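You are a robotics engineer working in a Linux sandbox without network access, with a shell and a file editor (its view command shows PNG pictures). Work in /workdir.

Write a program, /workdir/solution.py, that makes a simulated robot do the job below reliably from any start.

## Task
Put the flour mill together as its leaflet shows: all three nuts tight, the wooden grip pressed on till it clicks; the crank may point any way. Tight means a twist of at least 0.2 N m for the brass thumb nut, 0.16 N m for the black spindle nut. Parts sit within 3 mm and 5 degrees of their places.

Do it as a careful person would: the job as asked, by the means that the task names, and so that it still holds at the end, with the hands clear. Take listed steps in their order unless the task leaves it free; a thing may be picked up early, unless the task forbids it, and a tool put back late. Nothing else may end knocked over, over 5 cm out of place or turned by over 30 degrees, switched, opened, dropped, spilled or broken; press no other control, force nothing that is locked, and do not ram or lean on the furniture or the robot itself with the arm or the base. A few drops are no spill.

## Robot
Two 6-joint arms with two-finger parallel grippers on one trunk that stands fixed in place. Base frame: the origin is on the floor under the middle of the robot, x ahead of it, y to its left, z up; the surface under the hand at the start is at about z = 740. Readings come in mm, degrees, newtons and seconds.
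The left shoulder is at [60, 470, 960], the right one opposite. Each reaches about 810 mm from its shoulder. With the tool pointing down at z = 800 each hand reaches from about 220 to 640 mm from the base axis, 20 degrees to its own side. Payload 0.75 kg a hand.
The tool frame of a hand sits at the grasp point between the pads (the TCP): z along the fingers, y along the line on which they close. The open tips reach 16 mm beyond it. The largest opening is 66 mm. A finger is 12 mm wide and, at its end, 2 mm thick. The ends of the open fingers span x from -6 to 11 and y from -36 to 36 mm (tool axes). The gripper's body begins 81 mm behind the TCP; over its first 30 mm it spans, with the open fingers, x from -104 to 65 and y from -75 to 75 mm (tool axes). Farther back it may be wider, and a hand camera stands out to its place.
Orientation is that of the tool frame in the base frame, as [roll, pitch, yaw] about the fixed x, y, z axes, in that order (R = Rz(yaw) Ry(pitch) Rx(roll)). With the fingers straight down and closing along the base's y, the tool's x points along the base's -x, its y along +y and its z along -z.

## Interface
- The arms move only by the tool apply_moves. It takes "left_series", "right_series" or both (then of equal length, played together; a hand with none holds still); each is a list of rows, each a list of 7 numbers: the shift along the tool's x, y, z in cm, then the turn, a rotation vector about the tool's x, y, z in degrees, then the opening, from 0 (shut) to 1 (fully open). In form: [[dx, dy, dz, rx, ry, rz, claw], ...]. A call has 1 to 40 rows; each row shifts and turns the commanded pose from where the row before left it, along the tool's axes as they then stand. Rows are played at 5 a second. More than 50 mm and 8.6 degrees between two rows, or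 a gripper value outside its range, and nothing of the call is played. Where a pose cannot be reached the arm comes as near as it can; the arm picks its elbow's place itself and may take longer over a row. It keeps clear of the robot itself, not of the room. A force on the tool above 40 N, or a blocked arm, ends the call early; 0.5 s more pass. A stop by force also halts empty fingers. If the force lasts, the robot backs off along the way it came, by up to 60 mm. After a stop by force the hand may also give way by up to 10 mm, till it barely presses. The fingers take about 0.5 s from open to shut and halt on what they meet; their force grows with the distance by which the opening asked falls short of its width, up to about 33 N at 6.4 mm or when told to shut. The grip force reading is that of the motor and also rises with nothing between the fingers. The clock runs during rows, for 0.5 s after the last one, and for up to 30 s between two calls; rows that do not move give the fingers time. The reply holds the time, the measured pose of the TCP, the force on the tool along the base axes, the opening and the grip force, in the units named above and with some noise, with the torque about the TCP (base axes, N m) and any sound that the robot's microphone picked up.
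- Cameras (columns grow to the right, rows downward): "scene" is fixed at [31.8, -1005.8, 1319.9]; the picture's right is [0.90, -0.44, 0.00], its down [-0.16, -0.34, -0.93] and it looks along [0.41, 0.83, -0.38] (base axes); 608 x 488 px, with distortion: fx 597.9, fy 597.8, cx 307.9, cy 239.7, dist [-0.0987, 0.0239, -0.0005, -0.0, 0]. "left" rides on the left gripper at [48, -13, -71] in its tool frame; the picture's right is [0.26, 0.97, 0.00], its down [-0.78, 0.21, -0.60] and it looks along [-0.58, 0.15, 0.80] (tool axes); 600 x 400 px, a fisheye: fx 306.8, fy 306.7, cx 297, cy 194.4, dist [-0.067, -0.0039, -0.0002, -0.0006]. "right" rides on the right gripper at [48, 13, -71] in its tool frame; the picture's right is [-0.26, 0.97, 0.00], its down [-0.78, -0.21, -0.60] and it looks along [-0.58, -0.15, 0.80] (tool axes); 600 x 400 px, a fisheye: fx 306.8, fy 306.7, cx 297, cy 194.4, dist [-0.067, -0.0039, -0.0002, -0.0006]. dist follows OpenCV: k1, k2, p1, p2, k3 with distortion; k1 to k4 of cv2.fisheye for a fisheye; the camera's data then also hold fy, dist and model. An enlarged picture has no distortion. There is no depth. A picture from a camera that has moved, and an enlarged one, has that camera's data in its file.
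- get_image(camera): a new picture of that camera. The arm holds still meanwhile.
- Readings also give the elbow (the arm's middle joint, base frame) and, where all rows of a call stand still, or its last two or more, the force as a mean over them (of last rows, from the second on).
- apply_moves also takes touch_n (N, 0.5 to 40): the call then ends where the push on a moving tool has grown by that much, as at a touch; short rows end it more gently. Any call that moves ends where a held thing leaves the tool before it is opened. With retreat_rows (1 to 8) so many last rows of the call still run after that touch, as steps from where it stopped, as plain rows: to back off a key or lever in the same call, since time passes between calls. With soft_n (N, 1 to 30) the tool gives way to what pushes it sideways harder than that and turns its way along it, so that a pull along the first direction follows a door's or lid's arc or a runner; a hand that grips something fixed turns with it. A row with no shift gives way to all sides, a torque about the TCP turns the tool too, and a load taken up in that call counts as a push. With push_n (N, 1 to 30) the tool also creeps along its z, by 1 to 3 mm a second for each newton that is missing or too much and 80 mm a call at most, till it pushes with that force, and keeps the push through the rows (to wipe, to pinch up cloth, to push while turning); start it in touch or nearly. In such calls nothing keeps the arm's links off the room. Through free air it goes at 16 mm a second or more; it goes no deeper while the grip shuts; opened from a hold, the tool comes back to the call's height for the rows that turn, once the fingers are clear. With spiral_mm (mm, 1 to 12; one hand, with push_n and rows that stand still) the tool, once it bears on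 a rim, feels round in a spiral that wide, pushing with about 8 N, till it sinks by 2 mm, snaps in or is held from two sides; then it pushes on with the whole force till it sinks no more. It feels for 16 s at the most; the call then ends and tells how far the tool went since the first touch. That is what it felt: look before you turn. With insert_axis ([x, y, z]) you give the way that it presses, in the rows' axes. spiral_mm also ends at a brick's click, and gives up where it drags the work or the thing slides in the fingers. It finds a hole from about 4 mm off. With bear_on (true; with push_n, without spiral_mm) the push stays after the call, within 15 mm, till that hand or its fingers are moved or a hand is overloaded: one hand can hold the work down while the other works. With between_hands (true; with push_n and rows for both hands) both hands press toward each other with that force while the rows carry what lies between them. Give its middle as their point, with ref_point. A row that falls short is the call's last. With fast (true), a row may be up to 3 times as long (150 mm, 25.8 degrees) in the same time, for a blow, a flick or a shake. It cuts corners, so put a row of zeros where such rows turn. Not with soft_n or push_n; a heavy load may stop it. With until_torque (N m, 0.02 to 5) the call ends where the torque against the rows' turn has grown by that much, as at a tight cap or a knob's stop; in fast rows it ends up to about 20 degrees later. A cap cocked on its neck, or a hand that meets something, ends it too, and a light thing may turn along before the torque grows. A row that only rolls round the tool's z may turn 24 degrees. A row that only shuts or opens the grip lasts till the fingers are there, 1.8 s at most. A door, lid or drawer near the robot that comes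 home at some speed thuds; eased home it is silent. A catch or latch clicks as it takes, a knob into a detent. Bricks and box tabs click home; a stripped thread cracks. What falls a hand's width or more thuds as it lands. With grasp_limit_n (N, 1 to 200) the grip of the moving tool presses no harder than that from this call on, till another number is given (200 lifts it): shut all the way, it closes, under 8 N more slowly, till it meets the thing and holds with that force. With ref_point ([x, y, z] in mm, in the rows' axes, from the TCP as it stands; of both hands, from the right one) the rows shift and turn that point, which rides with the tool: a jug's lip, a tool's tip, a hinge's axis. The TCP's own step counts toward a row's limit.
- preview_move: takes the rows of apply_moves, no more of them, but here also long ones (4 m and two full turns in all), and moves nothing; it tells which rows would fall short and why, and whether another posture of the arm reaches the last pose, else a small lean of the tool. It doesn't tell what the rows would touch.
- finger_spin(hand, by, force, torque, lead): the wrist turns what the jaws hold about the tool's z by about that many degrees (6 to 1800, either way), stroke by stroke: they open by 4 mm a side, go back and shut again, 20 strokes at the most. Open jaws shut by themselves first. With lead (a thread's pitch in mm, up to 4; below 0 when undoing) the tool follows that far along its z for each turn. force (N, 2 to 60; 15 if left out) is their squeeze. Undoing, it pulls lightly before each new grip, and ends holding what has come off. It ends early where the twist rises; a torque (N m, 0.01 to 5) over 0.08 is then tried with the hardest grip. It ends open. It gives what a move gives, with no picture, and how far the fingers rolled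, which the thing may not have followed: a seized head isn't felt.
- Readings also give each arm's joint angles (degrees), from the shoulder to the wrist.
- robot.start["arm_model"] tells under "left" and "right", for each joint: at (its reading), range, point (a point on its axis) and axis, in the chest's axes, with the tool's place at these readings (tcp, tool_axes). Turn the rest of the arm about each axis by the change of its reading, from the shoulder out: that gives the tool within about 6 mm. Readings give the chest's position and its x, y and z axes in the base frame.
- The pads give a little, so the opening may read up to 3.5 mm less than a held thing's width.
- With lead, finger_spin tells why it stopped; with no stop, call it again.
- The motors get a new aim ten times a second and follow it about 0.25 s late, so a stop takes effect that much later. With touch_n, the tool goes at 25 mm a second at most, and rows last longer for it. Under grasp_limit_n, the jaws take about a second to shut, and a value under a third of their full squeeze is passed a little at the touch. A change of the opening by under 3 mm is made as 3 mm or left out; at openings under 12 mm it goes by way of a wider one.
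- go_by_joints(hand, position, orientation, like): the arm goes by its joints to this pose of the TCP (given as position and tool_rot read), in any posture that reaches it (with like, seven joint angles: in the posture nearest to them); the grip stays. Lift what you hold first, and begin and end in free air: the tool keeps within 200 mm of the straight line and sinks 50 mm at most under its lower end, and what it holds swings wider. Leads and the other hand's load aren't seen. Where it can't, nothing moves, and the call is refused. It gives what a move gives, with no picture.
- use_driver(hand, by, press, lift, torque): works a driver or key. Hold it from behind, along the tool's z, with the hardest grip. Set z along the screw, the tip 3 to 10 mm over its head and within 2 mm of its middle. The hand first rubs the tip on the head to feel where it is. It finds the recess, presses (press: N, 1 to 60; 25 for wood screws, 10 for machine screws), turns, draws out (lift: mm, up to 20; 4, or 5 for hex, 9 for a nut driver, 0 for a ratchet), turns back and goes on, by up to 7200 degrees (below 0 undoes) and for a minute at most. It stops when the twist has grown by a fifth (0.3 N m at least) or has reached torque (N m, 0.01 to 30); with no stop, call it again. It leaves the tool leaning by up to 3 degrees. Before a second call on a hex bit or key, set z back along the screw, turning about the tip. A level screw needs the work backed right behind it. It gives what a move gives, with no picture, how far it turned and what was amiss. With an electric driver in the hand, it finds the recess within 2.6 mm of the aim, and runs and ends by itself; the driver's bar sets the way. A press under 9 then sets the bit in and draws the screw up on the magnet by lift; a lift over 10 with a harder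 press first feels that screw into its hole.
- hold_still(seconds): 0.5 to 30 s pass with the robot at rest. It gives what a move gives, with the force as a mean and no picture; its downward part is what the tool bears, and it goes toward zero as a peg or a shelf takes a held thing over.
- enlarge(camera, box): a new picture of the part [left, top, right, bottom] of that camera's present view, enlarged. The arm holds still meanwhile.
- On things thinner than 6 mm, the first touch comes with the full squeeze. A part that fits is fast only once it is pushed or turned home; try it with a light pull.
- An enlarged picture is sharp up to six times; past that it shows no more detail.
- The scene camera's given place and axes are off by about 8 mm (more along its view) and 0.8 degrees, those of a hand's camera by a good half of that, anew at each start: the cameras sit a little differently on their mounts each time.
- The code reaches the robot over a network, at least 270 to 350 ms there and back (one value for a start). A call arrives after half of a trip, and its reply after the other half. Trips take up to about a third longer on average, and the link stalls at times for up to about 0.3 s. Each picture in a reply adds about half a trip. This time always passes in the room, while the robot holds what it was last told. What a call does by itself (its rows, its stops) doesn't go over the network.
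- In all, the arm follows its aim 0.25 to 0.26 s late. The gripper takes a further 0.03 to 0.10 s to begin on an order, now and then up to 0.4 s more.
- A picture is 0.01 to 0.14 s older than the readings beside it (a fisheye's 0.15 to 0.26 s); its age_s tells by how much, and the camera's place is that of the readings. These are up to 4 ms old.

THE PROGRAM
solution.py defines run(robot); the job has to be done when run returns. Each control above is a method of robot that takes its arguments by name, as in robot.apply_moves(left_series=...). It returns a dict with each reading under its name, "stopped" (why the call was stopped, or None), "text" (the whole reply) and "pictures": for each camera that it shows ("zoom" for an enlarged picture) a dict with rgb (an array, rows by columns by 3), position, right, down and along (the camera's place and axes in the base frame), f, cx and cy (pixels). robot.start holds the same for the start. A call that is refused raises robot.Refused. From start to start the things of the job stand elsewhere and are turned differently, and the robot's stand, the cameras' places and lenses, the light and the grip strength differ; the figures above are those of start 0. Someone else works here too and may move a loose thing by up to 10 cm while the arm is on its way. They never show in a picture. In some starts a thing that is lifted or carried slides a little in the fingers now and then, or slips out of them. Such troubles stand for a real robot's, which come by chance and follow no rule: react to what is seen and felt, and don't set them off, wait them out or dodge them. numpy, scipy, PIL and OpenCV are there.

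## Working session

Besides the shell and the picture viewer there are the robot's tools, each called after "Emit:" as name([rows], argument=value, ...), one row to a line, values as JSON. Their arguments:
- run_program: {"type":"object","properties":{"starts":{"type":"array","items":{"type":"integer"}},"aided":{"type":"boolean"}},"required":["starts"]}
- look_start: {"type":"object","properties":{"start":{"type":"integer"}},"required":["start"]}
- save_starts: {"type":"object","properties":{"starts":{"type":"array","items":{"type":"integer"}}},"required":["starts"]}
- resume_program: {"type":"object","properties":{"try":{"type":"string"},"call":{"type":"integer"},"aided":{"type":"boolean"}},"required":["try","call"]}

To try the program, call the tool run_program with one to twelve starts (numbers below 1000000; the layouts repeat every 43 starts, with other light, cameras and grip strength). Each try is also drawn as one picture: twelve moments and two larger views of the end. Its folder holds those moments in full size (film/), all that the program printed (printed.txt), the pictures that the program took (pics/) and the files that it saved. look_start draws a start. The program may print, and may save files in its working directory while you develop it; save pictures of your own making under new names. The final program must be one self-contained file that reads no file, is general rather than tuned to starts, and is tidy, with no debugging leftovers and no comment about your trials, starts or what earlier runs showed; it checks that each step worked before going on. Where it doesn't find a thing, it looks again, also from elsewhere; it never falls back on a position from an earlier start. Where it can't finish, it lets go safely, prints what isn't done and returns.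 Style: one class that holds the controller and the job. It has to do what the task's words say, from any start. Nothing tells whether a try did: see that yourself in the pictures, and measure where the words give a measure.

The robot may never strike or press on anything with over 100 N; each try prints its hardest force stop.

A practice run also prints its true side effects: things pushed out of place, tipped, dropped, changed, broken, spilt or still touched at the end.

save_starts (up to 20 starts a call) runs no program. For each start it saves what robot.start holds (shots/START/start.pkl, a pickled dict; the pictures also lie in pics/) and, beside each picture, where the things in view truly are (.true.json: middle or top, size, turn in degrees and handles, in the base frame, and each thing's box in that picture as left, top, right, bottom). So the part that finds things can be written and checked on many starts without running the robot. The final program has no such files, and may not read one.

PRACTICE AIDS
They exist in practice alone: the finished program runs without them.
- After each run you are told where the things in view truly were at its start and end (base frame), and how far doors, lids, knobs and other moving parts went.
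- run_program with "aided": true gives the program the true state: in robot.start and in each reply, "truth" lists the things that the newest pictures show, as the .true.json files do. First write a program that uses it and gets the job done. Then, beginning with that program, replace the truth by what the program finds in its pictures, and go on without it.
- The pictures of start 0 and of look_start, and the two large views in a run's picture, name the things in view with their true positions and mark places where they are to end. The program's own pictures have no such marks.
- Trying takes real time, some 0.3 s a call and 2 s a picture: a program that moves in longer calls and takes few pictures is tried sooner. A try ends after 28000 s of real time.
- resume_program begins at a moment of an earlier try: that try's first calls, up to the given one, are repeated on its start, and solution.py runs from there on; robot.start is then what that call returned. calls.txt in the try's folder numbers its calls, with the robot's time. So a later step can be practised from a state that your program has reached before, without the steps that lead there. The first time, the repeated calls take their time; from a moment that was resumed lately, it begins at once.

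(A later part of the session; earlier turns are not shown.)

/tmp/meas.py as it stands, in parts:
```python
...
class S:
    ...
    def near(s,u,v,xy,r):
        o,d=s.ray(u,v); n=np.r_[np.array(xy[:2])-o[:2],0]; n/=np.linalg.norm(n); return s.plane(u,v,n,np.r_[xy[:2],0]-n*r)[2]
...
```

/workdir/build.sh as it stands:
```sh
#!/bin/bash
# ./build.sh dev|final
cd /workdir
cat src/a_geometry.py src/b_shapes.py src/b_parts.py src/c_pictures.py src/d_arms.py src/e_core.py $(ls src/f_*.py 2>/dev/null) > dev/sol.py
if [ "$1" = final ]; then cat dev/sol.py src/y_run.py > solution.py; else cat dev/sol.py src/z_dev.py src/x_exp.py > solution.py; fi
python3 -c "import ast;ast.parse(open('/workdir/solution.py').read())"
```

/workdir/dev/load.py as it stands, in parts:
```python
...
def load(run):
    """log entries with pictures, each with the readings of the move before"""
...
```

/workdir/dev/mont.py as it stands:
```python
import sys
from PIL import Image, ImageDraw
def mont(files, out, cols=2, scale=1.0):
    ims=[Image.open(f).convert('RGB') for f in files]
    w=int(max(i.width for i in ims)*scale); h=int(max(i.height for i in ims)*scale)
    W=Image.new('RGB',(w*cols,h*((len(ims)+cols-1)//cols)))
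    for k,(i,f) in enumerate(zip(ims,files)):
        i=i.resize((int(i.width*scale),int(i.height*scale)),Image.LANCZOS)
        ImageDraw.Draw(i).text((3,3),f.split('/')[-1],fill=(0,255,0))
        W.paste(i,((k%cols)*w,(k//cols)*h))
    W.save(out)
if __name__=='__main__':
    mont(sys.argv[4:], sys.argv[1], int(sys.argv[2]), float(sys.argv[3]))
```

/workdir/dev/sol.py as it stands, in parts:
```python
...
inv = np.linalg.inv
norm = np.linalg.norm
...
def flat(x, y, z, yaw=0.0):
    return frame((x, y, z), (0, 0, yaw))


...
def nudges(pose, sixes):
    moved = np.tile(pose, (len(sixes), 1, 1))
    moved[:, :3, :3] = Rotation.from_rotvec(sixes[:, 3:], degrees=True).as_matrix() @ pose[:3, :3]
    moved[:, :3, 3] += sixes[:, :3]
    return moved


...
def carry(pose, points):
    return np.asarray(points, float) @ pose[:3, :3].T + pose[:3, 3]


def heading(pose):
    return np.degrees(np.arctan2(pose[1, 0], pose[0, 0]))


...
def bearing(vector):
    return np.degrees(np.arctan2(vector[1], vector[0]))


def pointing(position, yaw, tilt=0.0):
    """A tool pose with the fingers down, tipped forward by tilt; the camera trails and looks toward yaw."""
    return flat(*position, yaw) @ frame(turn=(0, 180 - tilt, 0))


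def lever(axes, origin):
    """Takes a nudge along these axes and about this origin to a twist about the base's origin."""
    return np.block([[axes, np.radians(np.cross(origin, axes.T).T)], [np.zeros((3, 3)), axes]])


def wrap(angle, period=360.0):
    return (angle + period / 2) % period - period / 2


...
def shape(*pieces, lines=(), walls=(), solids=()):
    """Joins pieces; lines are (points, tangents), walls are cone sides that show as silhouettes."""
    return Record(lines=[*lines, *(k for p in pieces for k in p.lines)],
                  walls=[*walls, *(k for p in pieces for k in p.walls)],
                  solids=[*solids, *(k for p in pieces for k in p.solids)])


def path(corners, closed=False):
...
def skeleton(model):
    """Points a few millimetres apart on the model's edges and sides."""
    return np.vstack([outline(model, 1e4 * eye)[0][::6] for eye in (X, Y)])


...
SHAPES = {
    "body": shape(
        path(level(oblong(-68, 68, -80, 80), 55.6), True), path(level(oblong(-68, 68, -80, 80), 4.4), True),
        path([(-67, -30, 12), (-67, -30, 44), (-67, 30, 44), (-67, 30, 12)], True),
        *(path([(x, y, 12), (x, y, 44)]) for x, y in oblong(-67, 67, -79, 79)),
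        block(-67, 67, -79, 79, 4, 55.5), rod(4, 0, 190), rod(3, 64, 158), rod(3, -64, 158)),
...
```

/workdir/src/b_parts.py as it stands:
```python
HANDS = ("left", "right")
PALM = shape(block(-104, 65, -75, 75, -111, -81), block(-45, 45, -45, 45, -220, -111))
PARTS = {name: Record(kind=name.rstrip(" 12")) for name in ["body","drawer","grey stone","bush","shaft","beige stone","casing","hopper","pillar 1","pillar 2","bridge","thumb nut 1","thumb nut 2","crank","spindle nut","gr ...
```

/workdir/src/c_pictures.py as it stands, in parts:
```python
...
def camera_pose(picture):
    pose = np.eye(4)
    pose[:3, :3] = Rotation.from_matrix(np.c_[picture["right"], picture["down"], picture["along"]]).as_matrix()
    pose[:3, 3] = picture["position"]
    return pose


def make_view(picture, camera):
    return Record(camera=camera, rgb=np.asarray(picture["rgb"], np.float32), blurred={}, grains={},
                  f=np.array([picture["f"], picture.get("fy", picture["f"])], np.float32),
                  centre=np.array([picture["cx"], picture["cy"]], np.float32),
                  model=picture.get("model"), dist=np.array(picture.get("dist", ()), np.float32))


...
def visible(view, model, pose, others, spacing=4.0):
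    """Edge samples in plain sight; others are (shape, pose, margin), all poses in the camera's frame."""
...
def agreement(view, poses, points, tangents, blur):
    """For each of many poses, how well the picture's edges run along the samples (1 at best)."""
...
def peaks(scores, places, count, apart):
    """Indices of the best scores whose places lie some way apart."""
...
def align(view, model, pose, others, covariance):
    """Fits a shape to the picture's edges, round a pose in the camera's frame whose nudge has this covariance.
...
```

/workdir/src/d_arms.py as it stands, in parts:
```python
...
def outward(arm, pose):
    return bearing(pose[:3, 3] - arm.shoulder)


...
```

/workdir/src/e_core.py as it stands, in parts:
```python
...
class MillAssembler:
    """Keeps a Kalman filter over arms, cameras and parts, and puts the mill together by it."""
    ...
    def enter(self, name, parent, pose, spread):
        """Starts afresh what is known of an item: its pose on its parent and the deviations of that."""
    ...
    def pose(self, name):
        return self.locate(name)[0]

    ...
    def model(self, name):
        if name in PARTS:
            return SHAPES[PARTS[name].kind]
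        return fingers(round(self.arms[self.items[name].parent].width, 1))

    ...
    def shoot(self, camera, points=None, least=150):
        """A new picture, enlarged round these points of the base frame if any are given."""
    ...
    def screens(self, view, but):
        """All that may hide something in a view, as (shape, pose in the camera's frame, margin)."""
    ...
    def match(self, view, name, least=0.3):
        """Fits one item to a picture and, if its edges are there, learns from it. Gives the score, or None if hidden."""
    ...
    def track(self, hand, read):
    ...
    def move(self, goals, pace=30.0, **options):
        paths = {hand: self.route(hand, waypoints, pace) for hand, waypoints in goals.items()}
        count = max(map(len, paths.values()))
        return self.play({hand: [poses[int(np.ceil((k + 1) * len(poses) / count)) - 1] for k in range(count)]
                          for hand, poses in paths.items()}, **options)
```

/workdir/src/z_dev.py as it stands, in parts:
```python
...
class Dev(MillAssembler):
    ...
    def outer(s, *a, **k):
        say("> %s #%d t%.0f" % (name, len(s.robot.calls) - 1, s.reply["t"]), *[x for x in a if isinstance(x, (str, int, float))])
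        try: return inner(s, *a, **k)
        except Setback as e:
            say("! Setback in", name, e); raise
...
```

Emit:
run_program(starts=[0,3,6,9,13,16,18])

```text
start 0: the program ran to its end; ended at 11 s after 13 calls; force stops 0; side effects: none; picture: runs/013_start0/film.png
truly, at the start (base frame, mm): red mill body middle [543.0, 32.0, 835.0], turned -117.0 degrees; flour drawer middle [500.0, -155.0, 767.0], turned -90.0 degrees; grey millstone middle [450.0, 210.0, 759.0], turned -90.0 degrees; brass bush middle [530.0, 340.0, 754.0], turned -90.0 degrees; drive shaft middle [665.0, 195.0, 798.0], turned -90.0 degrees; beige millstone middle [450.0, 320.0, 760.0], turned -90.0 degrees; wooden stone casing middle [560.0, 208.0, 771.0], turned -90.0 degrees; copper hopper middle [637.0, 322.0, 770.0], turned -90.0 degrees; black pillar middle [677.0, -180.0, 791.0], turned -90.0 degrees; black pillar middle [677.0, -280.0, 791.0], turned -90.0 degrees; red bridge bar middle [620.0, -230.0, 762.0], turned -90.0 degrees; mill crank middle [558.0, -278.0, 765.0], turned -90.0 degrees; brass thumb nut middle [500.0, -235.0, 757.0], turned -90.0 degrees; brass thumb nut middle [500.0, -305.0, 757.0], turned -90.0 degrees; black spindle nut middle [440.0, -235.0, 758.0], turned -90.0 degrees; wooden crank grip middle [440.0, -305.0, 770.0], turned -90.0 degrees
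truly, at the end (base frame, mm): red mill body middle [543.0, 32.0, 835.0], turned -117.0 degrees; flour drawer middle [500.0, -155.0, 767.0], turned -90.0 degrees; grey millstone middle [450.0, 210.0, 759.0], turned -90.0 degrees; brass bush middle [530.0, 340.0, 754.0], turned -90.0 degrees; drive shaft middle [665.0, 195.0, 798.0], turned -90.0 degrees; beige millstone middle [450.0, 320.0, 760.0], turned -90.0 degrees; wooden stone casing middle [560.0, 208.0, 771.0], turned -90.0 degrees; copper hopper middle [637.0, 322.0, 770.0], turned -90.0 degrees; black pillar middle [677.0, -180.0, 791.0], turned -90.0 degrees; black pillar middle [677.0, -280.0, 791.0], turned -90.0 degrees; red bridge bar middle [620.0, -230.0, 762.0], turned -90.0 degrees; mill crank middle [558.0, -278.0, 765.0], turned -90.0 degrees; brass thumb nut middle [500.0, -235.0, 757.0], turned -90.0 degrees; brass thumb nut middle [500.0, -305.0, 757.0], turned -90.0 degrees; black spindle nut middle [440.0, -235.0, 758.0], turned -90.0 degrees; wooden crank grip middle [440.0, -305.0, 770.0], turned -90.0 degrees

start 3: the program ran to its end; ended at 11 s after 13 calls; force stops 0; side effects: none; picture: runs/013_start3/film.png
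truly, at the start (base frame, mm): red mill body middle [513.0, 15.0, 835.0], turned -116.0 degrees; flour drawer middle [500.0, -155.0, 767.0], turned -90.0 degrees; grey millstone middle [443.0, 199.0, 759.0], turned -86.0 degrees; brass bush middle [513.0, 334.0, 754.0], turned -86.0 degrees; drive shaft middle [659.0, 200.0, 798.0], turned -86.0 degrees; beige millstone middle [435.0, 309.0, 760.0], turned -86.0 degrees; wooden stone casing middle [553.0, 205.0, 771.0], turned -86.0 degrees; copper hopper middle [621.0, 324.0, 770.0], turned -86.0 degrees; black pillar middle [677.0, -180.0, 791.0], turned -90.0 degrees; black pillar middle [677.0, -280.0, 791.0], turned -90.0 degrees; red bridge bar middle [620.0, -230.0, 762.0], turned -90.0 degrees; mill crank middle [558.0, -278.0, 765.0], turned -90.0 degrees; brass thumb nut middle [500.0, -235.0, 757.0], turned -90.0 degrees; brass thumb nut middle [500.0, -305.0, 757.0], turned -90.0 degrees; black spindle nut middle [440.0, -235.0, 758.0], turned -90.0 degrees; wooden crank grip middle [440.0, -305.0, 770.0], turned -90.0 degrees
truly, at the end (base frame, mm): red mill body middle [513.0, 15.0, 835.0], turned -116.0 degrees; flour drawer middle [500.0, -155.0, 767.0], turned -90.0 degrees; grey millstone middle [443.0, 199.0, 759.0], turned -86.0 degrees; brass bush middle [513.0, 334.0, 754.0], turned -86.0 degrees; drive shaft middle [659.0, 200.0, 798.0], turned -86.0 degrees; beige millstone middle [435.0, 309.0, 760.0], turned -86.0 degrees; wooden stone casing middle [553.0, 205.0, 771.0], turned -86.0 degrees; copper hopper middle [621.0, 324.0, 770.0], turned -86.0 degrees; black pillar middle [677.0, -180.0, 791.0], turned -90.0 degrees; black pillar middle [677.0, -280.0, 791.0], turned -90.0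 degrees; red bridge bar middle [620.0, -230.0, 762.0], turned -90.0 degrees; mill crank middle [558.0, -278.0, 765.0], turned -90.0 degrees; brass thumb nut middle [500.0, -235.0, 757.0], turned -90.0 degrees; brass thumb nut middle [500.0, -305.0, 757.0], turned -90.0 degrees; black spindle nut middle [440.0, -235.0, 758.0], turned -90.0 degrees; wooden crank grip middle [440.0, -305.0, 770.0], turned -90.0 degrees

start 6: the program ran to its end; ended at 13 s after 13 calls; force stops 0; side effects: none; picture: runs/013_start6/film.png
truly, at the start (base frame, mm): red mill body middle [580.0, 14.0, 835.0], turned -94.0 degrees; flour drawer middle [500.0, -155.0, 767.0], turned -90.0 degrees; grey millstone middle [434.0, 201.0, 759.0], turned -95.0 degrees; brass bush middle [524.0, 324.0, 754.0], turned -95.0 degrees; drive shaft middle [647.0, 168.0, 798.0], turned -95.0 degrees; beige millstone middle [443.0, 310.0, 760.0], turned -95.0 degrees; wooden stone casing middle [543.0, 190.0, 771.0], turned -95.0 degrees; copper hopper middle [629.0, 297.0, 770.0], turned -95.0 degrees; black pillar middle [677.0, -180.0, 791.0], turned -90.0 degrees; black pillar middle [677.0, -280.0, 791.0], turned -90.0 degrees; red bridge bar middle [620.0, -230.0, 762.0], turned -90.0 degrees; mill crank middle [558.0, -278.0, 765.0], turned -90.0 degrees; brass thumb nut middle [500.0, -235.0, 757.0], turned -90.0 degrees; brass thumb nut middle [500.0, -305.0, 757.0], turned -90.0 degrees; black spindle nut middle [440.0, -235.0, 758.0], turned -90.0 degrees; wooden crank grip middle [440.0, -305.0, 770.0], turned -90.0 degrees
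truly, at the end (base frame, mm): red mill body middle [580.0, 14.0, 835.0], turned -94.0 degrees; flour drawer middle [500.0, -155.0, 767.0], turned -90.0 degrees; grey millstone middle [434.0, 201.0, 759.0], turned -95.0 degrees; brass bush middle [524.0, 324.0, 754.0], turned -95.0 degrees; drive shaft middle [647.0, 168.0, 798.0], turned -95.0 degrees; beige millstone middle [443.0, 310.0, 760.0], turned -95.0 degrees; wooden stone casing middle [543.0, 190.0, 771.0], turned -95.0 degrees; copper hopper middle [629.0, 297.0, 770.0], turned -95.0 degrees; black pillar middle [677.0, -180.0, 791.0], turned -90.0 degrees; black pillar middle [677.0, -280.0, 791.0], turned -90.0 degrees; red bridge bar middle [620.0, -230.0, 762.0], turned -90.0 degrees; mill crank middle [558.0, -278.0, 765.0], turned -90.0 degrees; brass thumb nut middle [500.0, -235.0, 757.0], turned -90.0 degrees; brass thumb nut middle [500.0, -305.0, 757.0], turned -90.0 degrees; black spindle nut middle [440.0, -235.0, 758.0], turned -90.0 degrees; wooden crank grip middle [440.0, -305.0, 770.0], turned -90.0 degrees

start 9: the program ran to its end; ended at 12 s after 13 calls; force stops 0; side effects: none; picture: runs/013_start9/film.png
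truly, at the start (base frame, mm): red mill body middle [515.0, 0.0, 835.0], turned -79.0 degrees; flour drawer middle [500.0, -155.0, 767.0], turned -90.0 degrees; grey millstone middle [452.0, 197.0, 759.0], turned -92.0 degrees; brass bush middle [536.0, 325.0, 754.0], turned -92.0 degrees; drive shaft middle [666.0, 176.0, 798.0], turned -92.0 degrees; beige millstone middle [455.0, 307.0, 760.0], turned -92.0 degrees; wooden stone casing middle [562.0, 192.0, 771.0], turned -92.0 degrees; copper hopper middle [642.0, 304.0, 770.0], turned -92.0 degrees; black pillar middle [677.0, -180.0, 791.0], turned -90.0 degrees; black pillar middle [677.0, -280.0, 791.0], turned -90.0 degrees; red bridge bar middle [620.0, -230.0, 762.0], turned -90.0 degrees; mill crank middle [558.0, -278.0, 765.0], turned -90.0 degrees; brass thumb nut middle [500.0, -235.0, 757.0], turned -90.0 degrees; brass thumb nut middle [500.0, -305.0, 757.0], turned -90.0 degrees; black spindle nut middle [440.0, -235.0, 758.0], turned -90.0 degrees; wooden crank grip middle [440.0, -305.0, 770.0], turned -90.0 degrees
truly, at the end (base frame, mm): red mill body middle [515.0, 0.0, 835.0], turned -79.0 degrees; flour drawer middle [500.0, -155.0, 767.0], turned -90.0 degrees; grey millstone middle [452.0, 197.0, 759.0], turned -92.0 degrees; brass bush middle [536.0, 325.0, 754.0], turned -92.0 degrees; drive shaft middle [666.0, 176.0, 798.0], turned -92.0 degrees; beige millstone middle [455.0, 307.0, 760.0], turned -92.0 degrees; wooden stone casing middle [562.0, 192.0, 771.0], turned -92.0 degrees; copper hopper middle [642.0, 304.0, 770.0], turned -92.0 degrees; black pillar middle [677.0, -180.0, 791.0], turned -90.0 degrees; black pillar middle [677.0, -280.0, 791.0], turned -90.0 degrees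; red bridge bar middle [620.0, -230.0, 762.0], turned -90.0 degrees; mill crank middle [558.0, -278.0, 765.0], turned -90.0 degrees; brass thumb nut middle [500.0, -235.0, 757.0], turned -90.0 degrees; brass thumb nut middle [500.0, -305.0, 757.0], turned -90.0 degrees; black spindle nut middle [440.0, -235.0, 758.0], turned -90.0 degrees; wooden crank grip middle [440.0, -305.0, 770.0], turned -90.0 degrees

start 13: the program ran to its end; ended at 13 s after 13 calls; force stops 0; side effects: none; picture: runs/013_start13/film.png
truly, at the start (base frame, mm): red mill body middle [536.0, 39.0, 835.0], turned -90.0 degrees; flour drawer middle [500.0, -155.0, 767.0], turned -90.0 degrees; grey millstone middle [462.0, 191.0, 759.0], turned -88.0 degrees; brass bush middle [538.0, 324.0, 754.0], turned -88.0 degrees; drive shaft middle [678.0, 183.0, 798.0], turned -88.0 degrees; beige millstone middle [459.0, 301.0, 760.0], turned -88.0 degrees; wooden stone casing middle [572.0, 193.0, 771.0], turned -88.0 degrees; copper hopper middle [646.0, 309.0, 770.0], turned -88.0 degrees; black pillar middle [677.0, -180.0, 791.0], turned -90.0 degrees; black pillar middle [677.0, -280.0, 791.0], turned -90.0 degrees; red bridge bar middle [620.0, -230.0, 762.0], turned -90.0 degrees; mill crank middle [558.0, -278.0, 765.0], turned -90.0 degrees; brass thumb nut middle [500.0, -235.0, 757.0], turned -90.0 degrees; brass thumb nut middle [500.0, -305.0, 757.0], turned -90.0 degrees; black spindle nut middle [440.0, -235.0, 758.0], turned -90.0 degrees; wooden crank grip middle [440.0, -305.0, 770.0], turned -90.0 degrees
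truly, at the end (base frame, mm): red mill body middle [536.0, 39.0, 835.0], turned -90.0 degrees; flour drawer middle [500.0, -155.0, 767.0], turned -90.0 degrees; grey millstone middle [462.0, 191.0, 759.0], turned -88.0 degrees; brass bush middle [538.0, 324.0, 754.0], turned -88.0 degrees; drive shaft middle [678.0, 183.0, 798.0], turned -88.0 degrees; beige millstone middle [459.0, 301.0, 760.0], turned -88.0 degrees; wooden stone casing middle [572.0, 193.0, 771.0], turned -88.0 degrees; copper hopper middle [646.0, 309.0, 770.0], turned -88.0 degrees; black pillar middle [677.0, -180.0, 791.0], turned -90.0 degrees; black pillar middle [677.0, -280.0, 791.0], turned -90.0 degrees; red bridge bar middle [620.0, -230.0, 762.0], turned -90.0 degrees; mill crank middle [558.0, -278.0, 765.0], turned -90.0 degrees; brass thumb nut middle [500.0, -235.0, 757.0], turned -90.0 degrees; brass thumb nut middle [500.0, -305.0, 757.0], turned -90.0 degrees; black spindle nut middle [440.0, -235.0, 758.0], turned -90.0 degrees; wooden crank grip middle [440.0, -305.0, 770.0], turned -90.0 degrees

start 16: the program ran to its end; ended at 12 s after 13 calls; force stops 0; side effects: none; picture: runs/013_start16/film.png
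truly, at the start (base frame, mm): red mill body middle [571.0, 43.0, 835.0], turned -91.0 degrees; flour drawer middle [500.0, -155.0, 767.0], turned -90.0 degrees; grey millstone middle [429.0, 197.0, 759.0], turned -88.0 degrees; brass bush middle [504.0, 329.0, 754.0], turned -88.0 degrees; drive shaft middle [645.0, 189.0, 798.0], turned -88.0 degrees; beige millstone middle [425.0, 307.0, 760.0], turned -88.0 degrees; wooden stone casing middle [539.0, 199.0, 771.0], turned -88.0 degrees; copper hopper middle [612.0, 315.0, 770.0], turned -88.0 degrees; black pillar middle [677.0, -180.0, 791.0], turned -90.0 degrees; black pillar middle [677.0, -280.0, 791.0], turned -90.0 degrees; red bridge bar middle [620.0, -230.0, 762.0], turned -90.0 degrees; mill crank middle [558.0, -278.0, 765.0], turned -90.0 degrees; brass thumb nut middle [500.0, -235.0, 757.0], turned -90.0 degrees; brass thumb nut middle [500.0, -305.0, 757.0], turned -90.0 degrees; black spindle nut middle [440.0, -235.0, 758.0], turned -90.0 degrees; wooden crank grip middle [440.0, -305.0, 770.0], turned -90.0 degrees
truly, at the end (base frame, mm): red mill body middle [571.0, 43.0, 835.0], turned -91.0 degrees; flour drawer middle [500.0, -155.0, 767.0], turned -90.0 degrees; grey millstone middle [429.0, 197.0, 759.0], turned -88.0 degrees; brass bush middle [504.0, 329.0, 754.0], turned -88.0 degrees; drive shaft middle [645.0, 189.0, 798.0], turned -88.0 degrees; beige millstone middle [425.0, 307.0, 760.0], turned -88.0 degrees; wooden stone casing middle [539.0, 199.0, 771.0], turned -88.0 degrees; copper hopper middle [612.0, 315.0, 770.0], turned -88.0 degrees; black pillar middle [677.0, -180.0, 791.0], turned -90.0 degrees; black pillar middle [677.0, -280.0, 791.0], turned -90.0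 degrees; red bridge bar middle [620.0, -230.0, 762.0], turned -90.0 degrees; mill crank middle [558.0, -278.0, 765.0], turned -90.0 degrees; brass thumb nut middle [500.0, -235.0, 757.0], turned -90.0 degrees; brass thumb nut middle [500.0, -305.0, 757.0], turned -90.0 degrees; black spindle nut middle [440.0, -235.0, 758.0], turned -90.0 degrees; wooden crank grip middle [440.0, -305.0, 770.0], turned -90.0 degrees

start 18: the program ran to its end; ended at 12 s after 13 calls; force stops 0; side effects: none; picture: runs/013_start18/film.png
truly, at the start (base frame, mm): red mill body middle [540.0, 28.0, 835.0], turned -108.0 degrees; flour drawer middle [500.0, -155.0, 767.0], turned -90.0 degrees; grey millstone middle [431.0, 211.0, 759.0], turned -93.0 degrees; brass bush middle [518.0, 336.0, 754.0], turned -93.0 degrees; drive shaft middle [645.0, 184.0, 798.0], turned -93.0 degrees; beige millstone middle [437.0, 321.0, 760.0], turned -93.0 degrees; wooden stone casing middle [541.0, 203.0, 771.0], turned -93.0 degrees; copper hopper middle [624.0, 312.0, 770.0], turned -93.0 degrees; black pillar middle [677.0, -180.0, 791.0], turned -90.0 degrees; black pillar middle [677.0, -280.0, 791.0], turned -90.0 degrees; red bridge bar middle [620.0, -230.0, 762.0], turned -90.0 degrees; mill crank middle [558.0, -278.0, 765.0], turned -90.0 degrees; brass thumb nut middle [500.0, -235.0, 757.0], turned -90.0 degrees; brass thumb nut middle [500.0, -305.0, 757.0], turned -90.0 degrees; black spindle nut middle [440.0, -235.0, 758.0], turned -90.0 degrees; wooden crank grip middle [440.0, -305.0, 770.0], turned -90.0 degrees
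truly, at the end (base frame, mm): red mill body middle [540.0, 28.0, 835.0], turned -108.0 degrees; flour drawer middle [500.0, -155.0, 767.0], turned -90.0 degrees; grey millstone middle [431.0, 211.0, 759.0], turned -93.0 degrees; brass bush middle [518.0, 336.0, 754.0], turned -93.0 degrees; drive shaft middle [645.0, 184.0, 798.0], turned -93.0 degrees; beige millstone middle [437.0, 321.0, 760.0], turned -93.0 degrees; wooden stone casing middle [541.0, 203.0, 771.0], turned -93.0 degrees; copper hopper middle [624.0, 312.0, 770.0], turned -93.0 degrees; black pillar middle [677.0, -180.0, 791.0], turned -90.0 degrees; black pillar middle [677.0, -280.0, 791.0], turned -90.0 degrees; red bridge bar middle [620.0, -230.0, 762.0], turned -90.0 degrees; mill crank middle [558.0, -278.0, 765.0], turned -90.0 degrees; brass thumb nut middle [500.0, -235.0, 757.0], turned -90.0 degrees; brass thumb nut middle [500.0, -305.0, 757.0], turned -90.0 degrees; black spindle nut middle [440.0, -235.0, 758.0], turned -90.0 degrees; wooden crank grip middle [440.0, -305.0, 770.0], turned -90.0 degrees
```

```bash
cd /workdir
cat runs/013_start0/log.txt; grep -h "mount" runs/013_start*/log.txt | sed 's/.*mount//' | tr '\n' ' '; grep -h "v00[14]" runs/013_start*/log.txt | cut -c1-50 | tr '\n' ' '; python3 dev/mont.py /tmp/a.png 3 0.8 runs/013_start0/v00{2,3,6,8}.jpg runs/013_start0/v01{0,1}.jpg
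```

```text
   #1 apply_moves None left joints allow a turn about the tool's z of: [190.0, -150.0] | right joints allow a turn about the tool's z of: [150.0, -190.0]
   v001 left  left fingers  ok  0.97 n 170 u2.4 [-5.5 -0.3  1.2 -0.8  0.1  0.4] 0.1s
   v002 left  left fingers  ok  0.97 n 231 u2.4 [ 0.1  0.2 -0.  -0.1  0.  -0.1] 0.1s
   v004 right right fingers ok  0.95 n 167 u1.1 [ 2.2 -1.9  2.  -0.1  0.1  0.2] 0.1s
   v005 right right fingers ok  0.96 n 242 u2.5 [ 0.1  0.1 -0.2  0.1  0.   0.1] 0.1s
   #8 apply_moves None left joints allow a turn about the tool's z of: [180.0, -160.0] | right joints allow a turn about the tool's z of: [160.0, -180.0]
   v007 left  left fingers  ok  0.91 n 169 u1.3 [-0. -0. -0. -0.  0.  0.] 0.0s
   v009 right right fingers ok  0.91 n 167 u1.1 [-0. -0.  0. -0.  0. -0.] 0.0s
left flaws [0. 0. 0. 0. 0. 0. 0. 0. 0. 0. 0. 0. 0. 0. 0. 0. 0. 0. 0.] mount [-5.47  0.08  0.28 -0.92 -0.02  0.06]
right flaws [0. 0. 0. 0. 0. 0. 0. 0. 0. 0. 0. 0. 0. 0. 0. 0. 0. 0. 0.] mount [ 1.6   2.37  2.28 -0.07 -0.14  0.27]
cpu 0.823710421
 [-5.47  0.08  0.28 -0.92 -0.02  0.06]  [ 1.6   2.37  2.28 -0.07 -0.14  0.27]  [ 2.76 -1.29  3.51 -0.08  0.13 -0.27]  [-7.52  0.68  5.54  0.26  0.45  0.48]  [ 3.12 -3.43 -2.61 -0.27  0.51 -0.24]  [ 4.4   4.71  0.14  0.05 -0.46 -0.01]  [-6.87  5.57  2.72 -0.2   0.53 -0.29]  [-2.24  1.94  3.92  0.27 -0.21 -0.23]  [ 3.26  0.26 -7.54 -0.29  0.28 -0.17]  [-0.42  1.9   2.22  0.15  0.28  0.23]  [-2.35  1.44  0.74 -0.16  0.37 -0.51]  [ 9.62 -1.89 -1.44  0.59 -0.08  0.08]  [-1.47 -1.27  6.12 -0.05  0.44 -0.45]  [-1.61 -0.97 -2.28  0.21  0.17  0.18]    v001 left  left fingers  ok  0.97 n 170 u2.4 [-    v004 right right fingers ok  0.95 n 167 u1.1 [     v001 left  left fingers  ok  0.96 n 168 u1.2 [     v004 right right fingers ok  0.95 n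 181 u2.8 [-    v001 left  left fingers  ok  0.91 n 158 u1.8 [     v004 right right fingers ok  0.96 n 161 u1.8 [     v001 left  left fingers  ok  0.97 n 176 u2.6 [-    v004 right right fingers ok  0.95 n 173 u1.5 [-    v001 left  left fingers  ok  0.98 n 151 u2.2 [     v004 right right fingers ok  0.97 n 169 u1.1 [     v001 left  left fingers  ok  0.97 n 168 u1.6 [-    v004 right right fingers ok  0.96 n 156 u2.5 [     v001 left  left fingers  ok  0.96 n 175 u2.0 [     v004 right right fingers ok  0.95 n 162 u0.9 [- 
```

View /tmp/a.png

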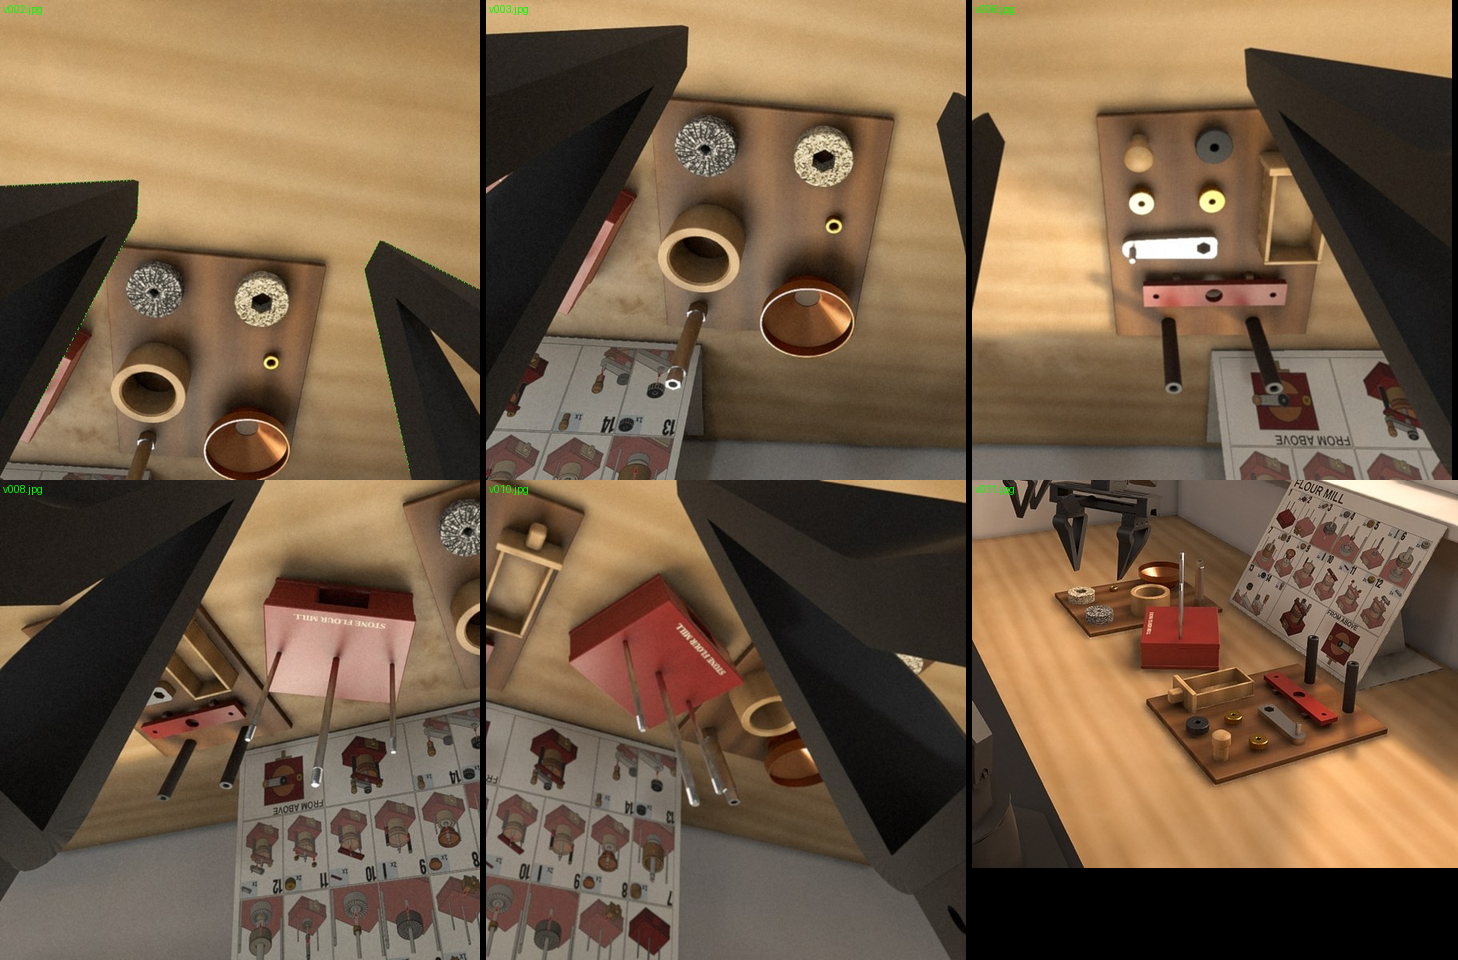

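```bash
cd /workdir; cat >> src/c_pictures.py <<'E'
def sweep(view, model, period, camera, level, allowed, count=6):
    """Likely poses of a shape that stands on a level, anywhere in an enlarged picture that allowed(spots) permits."""
    eye, into, bones = camera[:3, 3], inv(camera), skeleton(model)
    height, width = view.rgb.shape[:2]

    def ground(pixels):
        rays = np.c_[(pixels - view.centre) / view.f, np.ones(len(pixels))] @ camera[:3, :3].T
        return eye + rays * ((level - eye[2]) / np.minimum(rays[:, 2], -0.05))[:, None]

    middle = ground(np.array([[width / 2, height / 2]]))[0]
    radius = norm(bones[:, :2], axis=1).max() * view.f[0] / norm(middle - eye)
    blur = min((2, 3, 4, 6, 8, 12), key=lambda size: abs(np.log(size * 12 / radius)))
    spots = ground(np.mgrid[0:width:1.3 * blur, 0:height:1.3 * blur].reshape(2, -1).T)
    spots = spots[allowed(spots)]
    if not len(spots):
        return []
    azimuths, poses, scores = bearing((spots - eye).T), [], []
    for turn in np.arange(0, period or 1, np.degrees(1.5 * blur / radius)):
        points, tangents = visible(view, model, into @ flat(*middle, bearing(middle - eye) + turn), [])
        if len(points):
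            few = slice(None, None, len(points) // 70 + 1)
            batch = nudges(np.eye(4), np.c_[spots, 0 * spots[:, :2], azimuths + turn])
            score = agreement(view, into @ batch, points[few], tangents[few], blur)
            best = np.argsort(-score)[:200]
            poses.append(batch[best])
            scores.append(score[best])
    if not poses:
        return []
    poses = np.concatenate(poses)
    places = np.c_[poses[:, :2, 3], poses[:, :2, 0] * (12 if period > 90 else 0)]
    return poses[peaks(np.concatenate(scores), places, count, 10)]


E
./build.sh dev
cat > dev/replay.py <<'E'
import sys,pickle,os,glob,json,numpy as np,cv2
sys.path.insert(0,'/workdir/dev')
np.set_printoptions(precision=2, suppress=True, linewidth=220)
NAMES={'red mill body':'body','flour drawer':'drawer','grey millstone':'grey stone','brass bush':'bush','drive shaft':'shaft','beige millstone':'beige stone','wooden stone casing':'casing','copper hopper':'hopper','black pillar':'pillar','red bridge bar':'bridge','mill crank':'crank','brass thumb nut':'thumb nut','black spindle nut':'spindle nut','wooden crank grip':'grip'}
def rgb(f): return cv2.imread(f)[...,::-1].copy()
class Run:
    """calls, fits and pictures (1-based view numbers) of a dev run"""
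    class Refused(Exception): pass
    def __init__(s,run):
        s.dir=d=f'/workdir/runs/{run}'; s.calls,s.fits=pickle.load(open(d+'/tap.pkl','rb'))
        files=sorted(glob.glob(d+'/pics/*.png'),key=lambda f:int(os.path.basename(f).split('_')[0]))
        s.start=s.calls[0][2]; s.shots=[None]; files=[f for f in files if not os.path.basename(f).startswith('000_')]
        for c,p in s.start['pictures'].items(): p['rgb']=rgb(f'{d}/pics/000_{c}.png')
        for k,(name,kw,r) in enumerate(s.calls[1:],1):
            for c,p in r['pictures'].items(): p['file']=files[len(s.shots)-1]; p['camera']=kw['camera']; p['call']=k; s.shots.append(p)
        s.k=0
    def picture(s,n): return dict(s.shots[n],rgb=rgb(s.shots[n]['file']))
    def __getattr__(s,name):
        def call(**kw):
            s.k+=1; n,_,r=s.calls[s.k]; assert n==name,(s.k,n,name)
            return dict(r,pictures={c:dict(p,rgb=rgb(p['file'])) for c,p in r['pictures'].items()})
        return call
def truth(start):
    import sol
    out=[]
    for t in json.load(open(f'/workdir/shots/{start%43}/pics/000_scene.true.json'))['things']:
        if t['name'] in NAMES:
            n=NAMES[t['name']]; T=sol.flat(*t['centre'][:2],t['foot_top_z'][0],t['yaw']+90)
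            out.append((n,T@sol.flat(2,38,0) if n=='crank' else T))
    return out
def sheet(ims,out,cols=3):
    h=max(i.shape[0] for i in ims); w=max(i.shape[1] for i in ims)
    W=np.zeros((h*((len(ims)+cols-1)//cols),w*cols,3),'u1')
    for k,i in enumerate(ims): W[k//cols*h:k//cols*h+i.shape[0],k%cols*w:k%cols*w+i.shape[1]]=i
    cv2.imwrite(out,W[...,::-1])
E
cat > /tmp/t1.py <<'E'
import sys; sys.path.insert(0,'/workdir/dev')
from replay import *; from sol import *; import time
PER={'body':360,'drawer':360,'crank':360,'bridge':180,'shaft':60,'beige stone':60}
for st in map(int,sys.argv[1:]):
    R=Run(f'013_start{st}'); s=MillAssembler(R); Tr=truth(st); t0=time.time()
    def V(n):
        p=R.picture(n); h=p['camera']; s.track(h,camera_pose(p)@inv(s.arms[h].mount)); return make_view(p,h+' camera')
    for n,h in((1,'left'),(2,'left'),(4,'right'),(5,'right')): s.match(V(n),h+' fingers')
    out=[]
    for n,kinds in((8,['body']),(10,['body']),(3,['grey stone','bush','shaft','beige stone','casing','hopper']),(6,['drawer','pillar','bridge','crank','thumb nut','spindle nut','grip'])):
        v=V(n); cam=s.pose(v.camera)
        for k in kinds:
            C=sweep(v,SHAPES[k],PER.get(k,0),cam,740 if k=='body' else 751,lambda p:p[:,0]<780); res=[]
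            for P in C:
                A=inv(lever(cam[:3,:3],P[:3,3]))@lever(np.eye(3),P[:3,3]); ray=(inv(cam)@P)[:3,3]; ray=np.r_[ray/norm(ray),0,0,0]
                big=k=='body'
                cov=A@np.diag(np.array([4 if big else 1.5]*3+[2.5 if big else 1,2.5 if big else 1,3 if PER.get(k) else 0])**2)@A.T+np.outer(ray,ray)*100
                f=align(v,SHAPES[k],inv(cam)@P,s.screens(v,k),cov)
                if f:
                    W=cam@f.pose; near=min(Tr,key=lambda t:norm(t[1][:2,3]-W[:2,3])); d=norm(near[1][:2,3]-W[:2,3])
                    good=near[0]==k and d<30 and abs(wrap(heading(W)-heading(near[1]),PER.get(k) or 1))<12
                    res.append((f.score,good,near[0] if d<30 else '-',W,f.count))
            res.sort(key=lambda r:-r[0]); g=[r for r in res if r[1]]; b=[r for r in res if not r[1]]
            out.append(f"{k[:6]} {g[0][0] if g else 0:.2f}/{b[0][0] if b else 0:.2f}{b[0][2][:4] if b else ''}")
            if k=='body' and g:
                W=g[0][3]; s.enter('body',None,flat(*W[:2,3],740,heading(W)),[15,15,.3,.05,.05,4]) if n==8 else 0
                out.append('m%.2f'%s.match(v,'body'))
    print(st,' '.join(out),'%.0fs'%(time.time()-t0))
E
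(python3 /tmp/t1.py 0 3 6 9 & python3 /tmp/t1.py 13 16 18; wait)
```

```text
0 body 0.78/0.78body m0.77 body 0.00/0.72body grey s 0.61/0.80beig bush 0.88/0.53shaf shaft 0.43/0.38- beige  0.84/0.65casi casing 0.93/0.48hopp hopper 0.89/0.00 drawer 0.00/0.39- pillar 0.92/0.63- bridge 0.83/0.49- crank 0.68/0.64brid thumb  0.88/0.74grip spindl 0.84/0.59cran grip 0.64/0.76spin 10s
13 body 0.81/0.81body m0.81 body 0.00/0.25- grey s 0.64/0.79beig bush 0.81/0.51shaf shaft 0.00/0.41shaf beige  0.85/0.62casi casing 0.94/0.00 hopper 0.86/0.40casi drawer 0.80/0.41- pillar 0.94/0.50grip bridge 0.58/0.25- crank 0.00/0.63brid thumb  0.85/0.70grip spindl 0.82/0.53cran grip 0.70/0.79thum 9s
16 body 0.82/0.81body m0.72 body 0.78/0.28- m0.78 grey s 0.00/0.82beig bush 0.86/0.64- shaft 0.00/0.40- beige  0.88/0.62casi casing 0.93/0.51hopp hopper 0.91/0.77- drawer 0.00/0.42- pillar 0.93/0.68grip bridge 0.84/0.56- crank 0.00/0.61brid thumb  0.87/0.76grip spindl 0.85/0.59cran grip 0.71/0.74thum 10s
18 body 0.66/0.63- m0.69 body 0.00/0.75body grey s 0.68/0.82casi bush 0.83/0.66- shaft 0.41/0.36- beige  0.83/0.56casi casing 0.94/0.00 hopper 0.89/0.41- drawer 0.00/0.38cran pillar 0.91/0.55grip bridge 0.70/0.49- crank 0.50/0.59- thumb  0.89/0.75grip spindl 0.84/0.57thum grip 0.71/0.77thum 10sTraceback (most recent call last):
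  File "/tmp/t1.py", line 27, in <module>
    out.append('m%.2f'%s.match(v,'body'))
                       ~~~~~~~^^^^^^^^^^
  File "/workdir/dev/sol.py", line 634, in match
    (camera, camera_twist), (pose, twist) = self.locate(view.camera), self.locate(name)
                                                                      ~~~~~~~~~~~^^^^^^
  File "/workdir/dev/sol.py", line 581, in locate
    item, twist = self.items[name], np.zeros((6, len(self.covariance)))
                  ~~~~~~~~~~^^^^^^
KeyError: 'body'
```

```bash
cd /workdir; python3 dev/mont.py /tmp/a.png 4 0.62 runs/013_start{3,6,9,13}/v003.jpg runs/013_start{3,6,9,13}/v006.jpg runs/013_start{3,6,9,13}/v010.jpg; ls runs/005_start7/pics | grep png | tr '\n' ' '
```

```text
000_left.png 000_right.png 000_scene.png 001_zoom.png 002_zoom.png 003_zoom.png 004_zoom.png 005_zoom.png 006_zoom.png 007_zoom.png 008_zoom.png 009_zoom.png 
```

View /tmp/a.png

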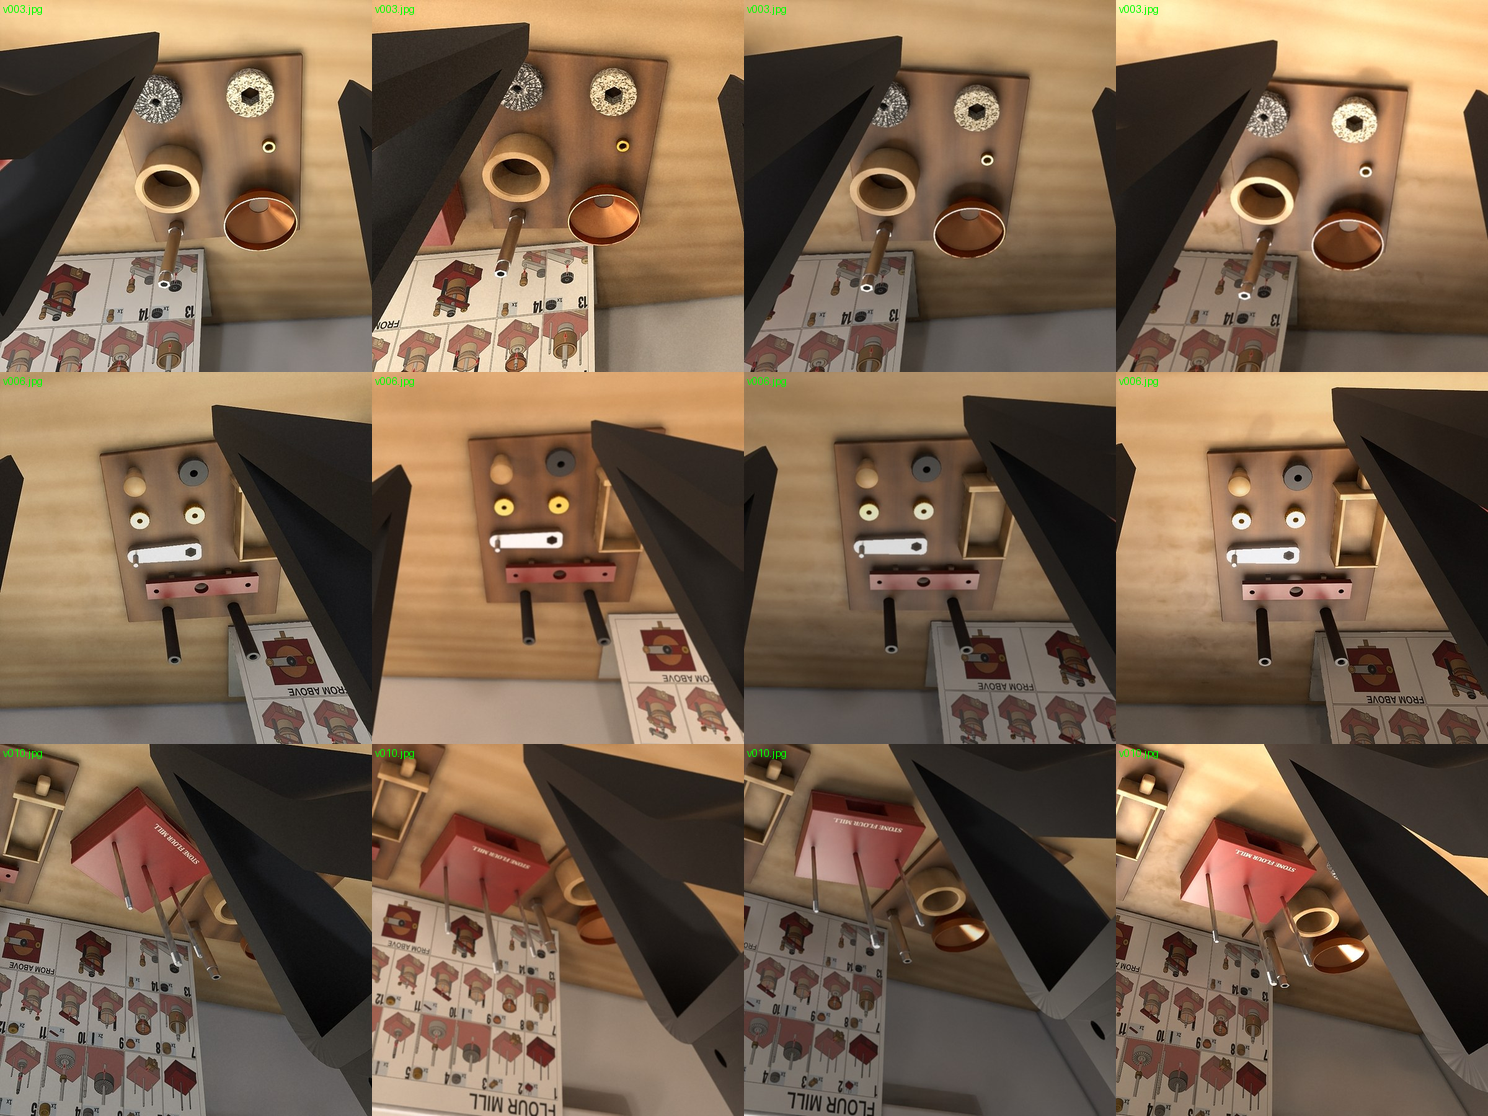

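```bash
cd /workdir; cat >> src/d_arms.py <<'E'
def viewpoint(arm, target, yaw, tilt, away):
    """The tool pose from which the hand's camera looks straight at a target that far away."""
    pose = pointing((0, 0, 0), yaw, tilt)
    pose[:3, 3] = target - carry(pose @ arm.mount, away * Z)
    return pose


E
cat > src/x_exp.py <<'E'
NAMES={'red mill body':'body','flour drawer':'drawer','grey millstone':'grey stone','brass bush':'bush','drive shaft':'shaft','beige millstone':'beige stone','wooden stone casing':'casing','copper hopper':'hopper','black pillar':'pillar','red bridge bar':'bridge','mill crank':'crank','brass thumb nut':'thumb nut','black spindle nut':'spindle nut','wooden crank grip':'grip'}
def experiment(s):
    for t in s.robot.start["truth"]:
        if t["name"] in NAMES:
            n = NAMES[t["name"]]; T = flat(*t["centre"][:2], t["foot_top_z"][0], t["yaw"] + 90)
            if n in ("pillar", "thumb nut"): n += " 2" if n + " 1" in s.items else " 1"
            s.enter(n, None, T @ flat(2, 38, 0) if n == "crank" else T, [.4, .4, .1, .02, .02, .5])
    s.move({h: [pointing((330, g * 300, 1010), -g * 10, -12)] for h, g in zip(HANDS, (1, -1))})
    for h, names, sure in (("left", ["shaft", "hopper", "grey stone", "beige stone", "bush", "casing", "body"], ["casing", "beige stone", "bush", "body"]),
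                    ("right", ["drawer", "crank", "grip", "thumb nut 1", "spindle nut", "pillar 1", "bridge"], ["pillar 1", "pillar 2", "bridge", "spindle nut", "body"])):
        arm = s.arms[h]
        v = s.shoot(h, carry(s.pose(h), [(0, -50, 16), (0, 50, 16), (0, 0, -20)])); s.match(v, h + " fingers")
        v = s.shoot(h, np.array([s.pose(n)[:3, 3] for n in names]), 300)
        for n in sure: s.match(v, n, 0.6)
        for tilt, away, turn in ((-15, 260, 0), (36, 330, 0), (30, 330, -45 if h == "left" else 45)):
            for n in names:
                P = carry(s.pose(n), skeleton(s.model(n))); c = (P.min(0) + P.max(0)) / 2
                goal = viewpoint(arm, c, outward(arm, s.pose(n)) + turn, tilt, away + 80 * (n == "body"))
                goal[2, 3] = max(goal[2, 3], 880 if n != "body" else 960)
                s.move({h: [flat(0, 0, 15) @ goal]}, rest=3)
                v = s.shoot(h, P, 330)
                for m in sure: s.match(v, m, 0.6)
                v = s.shoot(h, P, 100); s.match(v, n, 2)
        s.move({h: [pointing((300, 400 if h == "left" else -400, 1010), 0, 0)]})
E
./build.sh dev
```

```text
(no output)
```

Emit:
run_program(starts=[0], aided=true)

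```text
start 0: the program ran to its end; ended at 187 s after 133 calls; force stops 0; side effects: none; picture: runs/014_start0/film.png
truly, at the start (base frame, mm): red mill body middle [543.0, 32.0, 835.0], turned -117.0 degrees; flour drawer middle [500.0, -155.0, 767.0], turned -90.0 degrees; grey millstone middle [450.0, 210.0, 759.0], turned -90.0 degrees; brass bush middle [530.0, 340.0, 754.0], turned -90.0 degrees; drive shaft middle [665.0, 195.0, 798.0], turned -90.0 degrees; beige millstone middle [450.0, 320.0, 760.0], turned -90.0 degrees; wooden stone casing middle [560.0, 208.0, 771.0], turned -90.0 degrees; copper hopper middle [637.0, 322.0, 770.0], turned -90.0 degrees; black pillar middle [677.0, -180.0, 791.0], turned -90.0 degrees; black pillar middle [677.0, -280.0, 791.0], turned -90.0 degrees; red bridge bar middle [620.0, -230.0, 762.0], turned -90.0 degrees; mill crank middle [558.0, -278.0, 765.0], turned -90.0 degrees; brass thumb nut middle [500.0, -235.0, 757.0], turned -90.0 degrees; brass thumb nut middle [500.0, -305.0, 757.0], turned -90.0 degrees; black spindle nut middle [440.0, -235.0, 758.0], turned -90.0 degrees; wooden crank grip middle [440.0, -305.0, 770.0], turned -90.0 degrees
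truly, at the end (base frame, mm): red mill body middle [543.0, 32.0, 835.0], turned -117.0 degrees; flour drawer middle [500.0, -155.0, 767.0], turned -90.0 degrees; grey millstone middle [450.0, 210.0, 759.0], turned -90.0 degrees; brass bush middle [530.0, 340.0, 754.0], turned -90.0 degrees; drive shaft middle [665.0, 195.0, 798.0], turned -90.0 degrees; beige millstone middle [450.0, 320.0, 760.0], turned -90.0 degrees; wooden stone casing middle [560.0, 208.0, 771.0], turned -90.0 degrees; copper hopper middle [637.0, 322.0, 770.0], turned -90.0 degrees; black pillar middle [677.0, -180.0, 791.0], turned -90.0 degrees; black pillar middle [677.0, -280.0, 791.0], turned -90.0 degrees; red bridge bar middle [620.0, -230.0, 762.0], turned -90.0 degrees; mill crank middle [558.0, -278.0, 765.0], turned -90.0 degrees; brass thumb nut middle [500.0, -235.0, 757.0], turned -90.0 degrees; brass thumb nut middle [500.0, -305.0, 757.0], turned -90.0 degrees; black spindle nut middle [440.0, -235.0, 758.0], turned -90.0 degrees; wooden crank grip middle [440.0, -305.0, 770.0], turned -90.0 degrees
```

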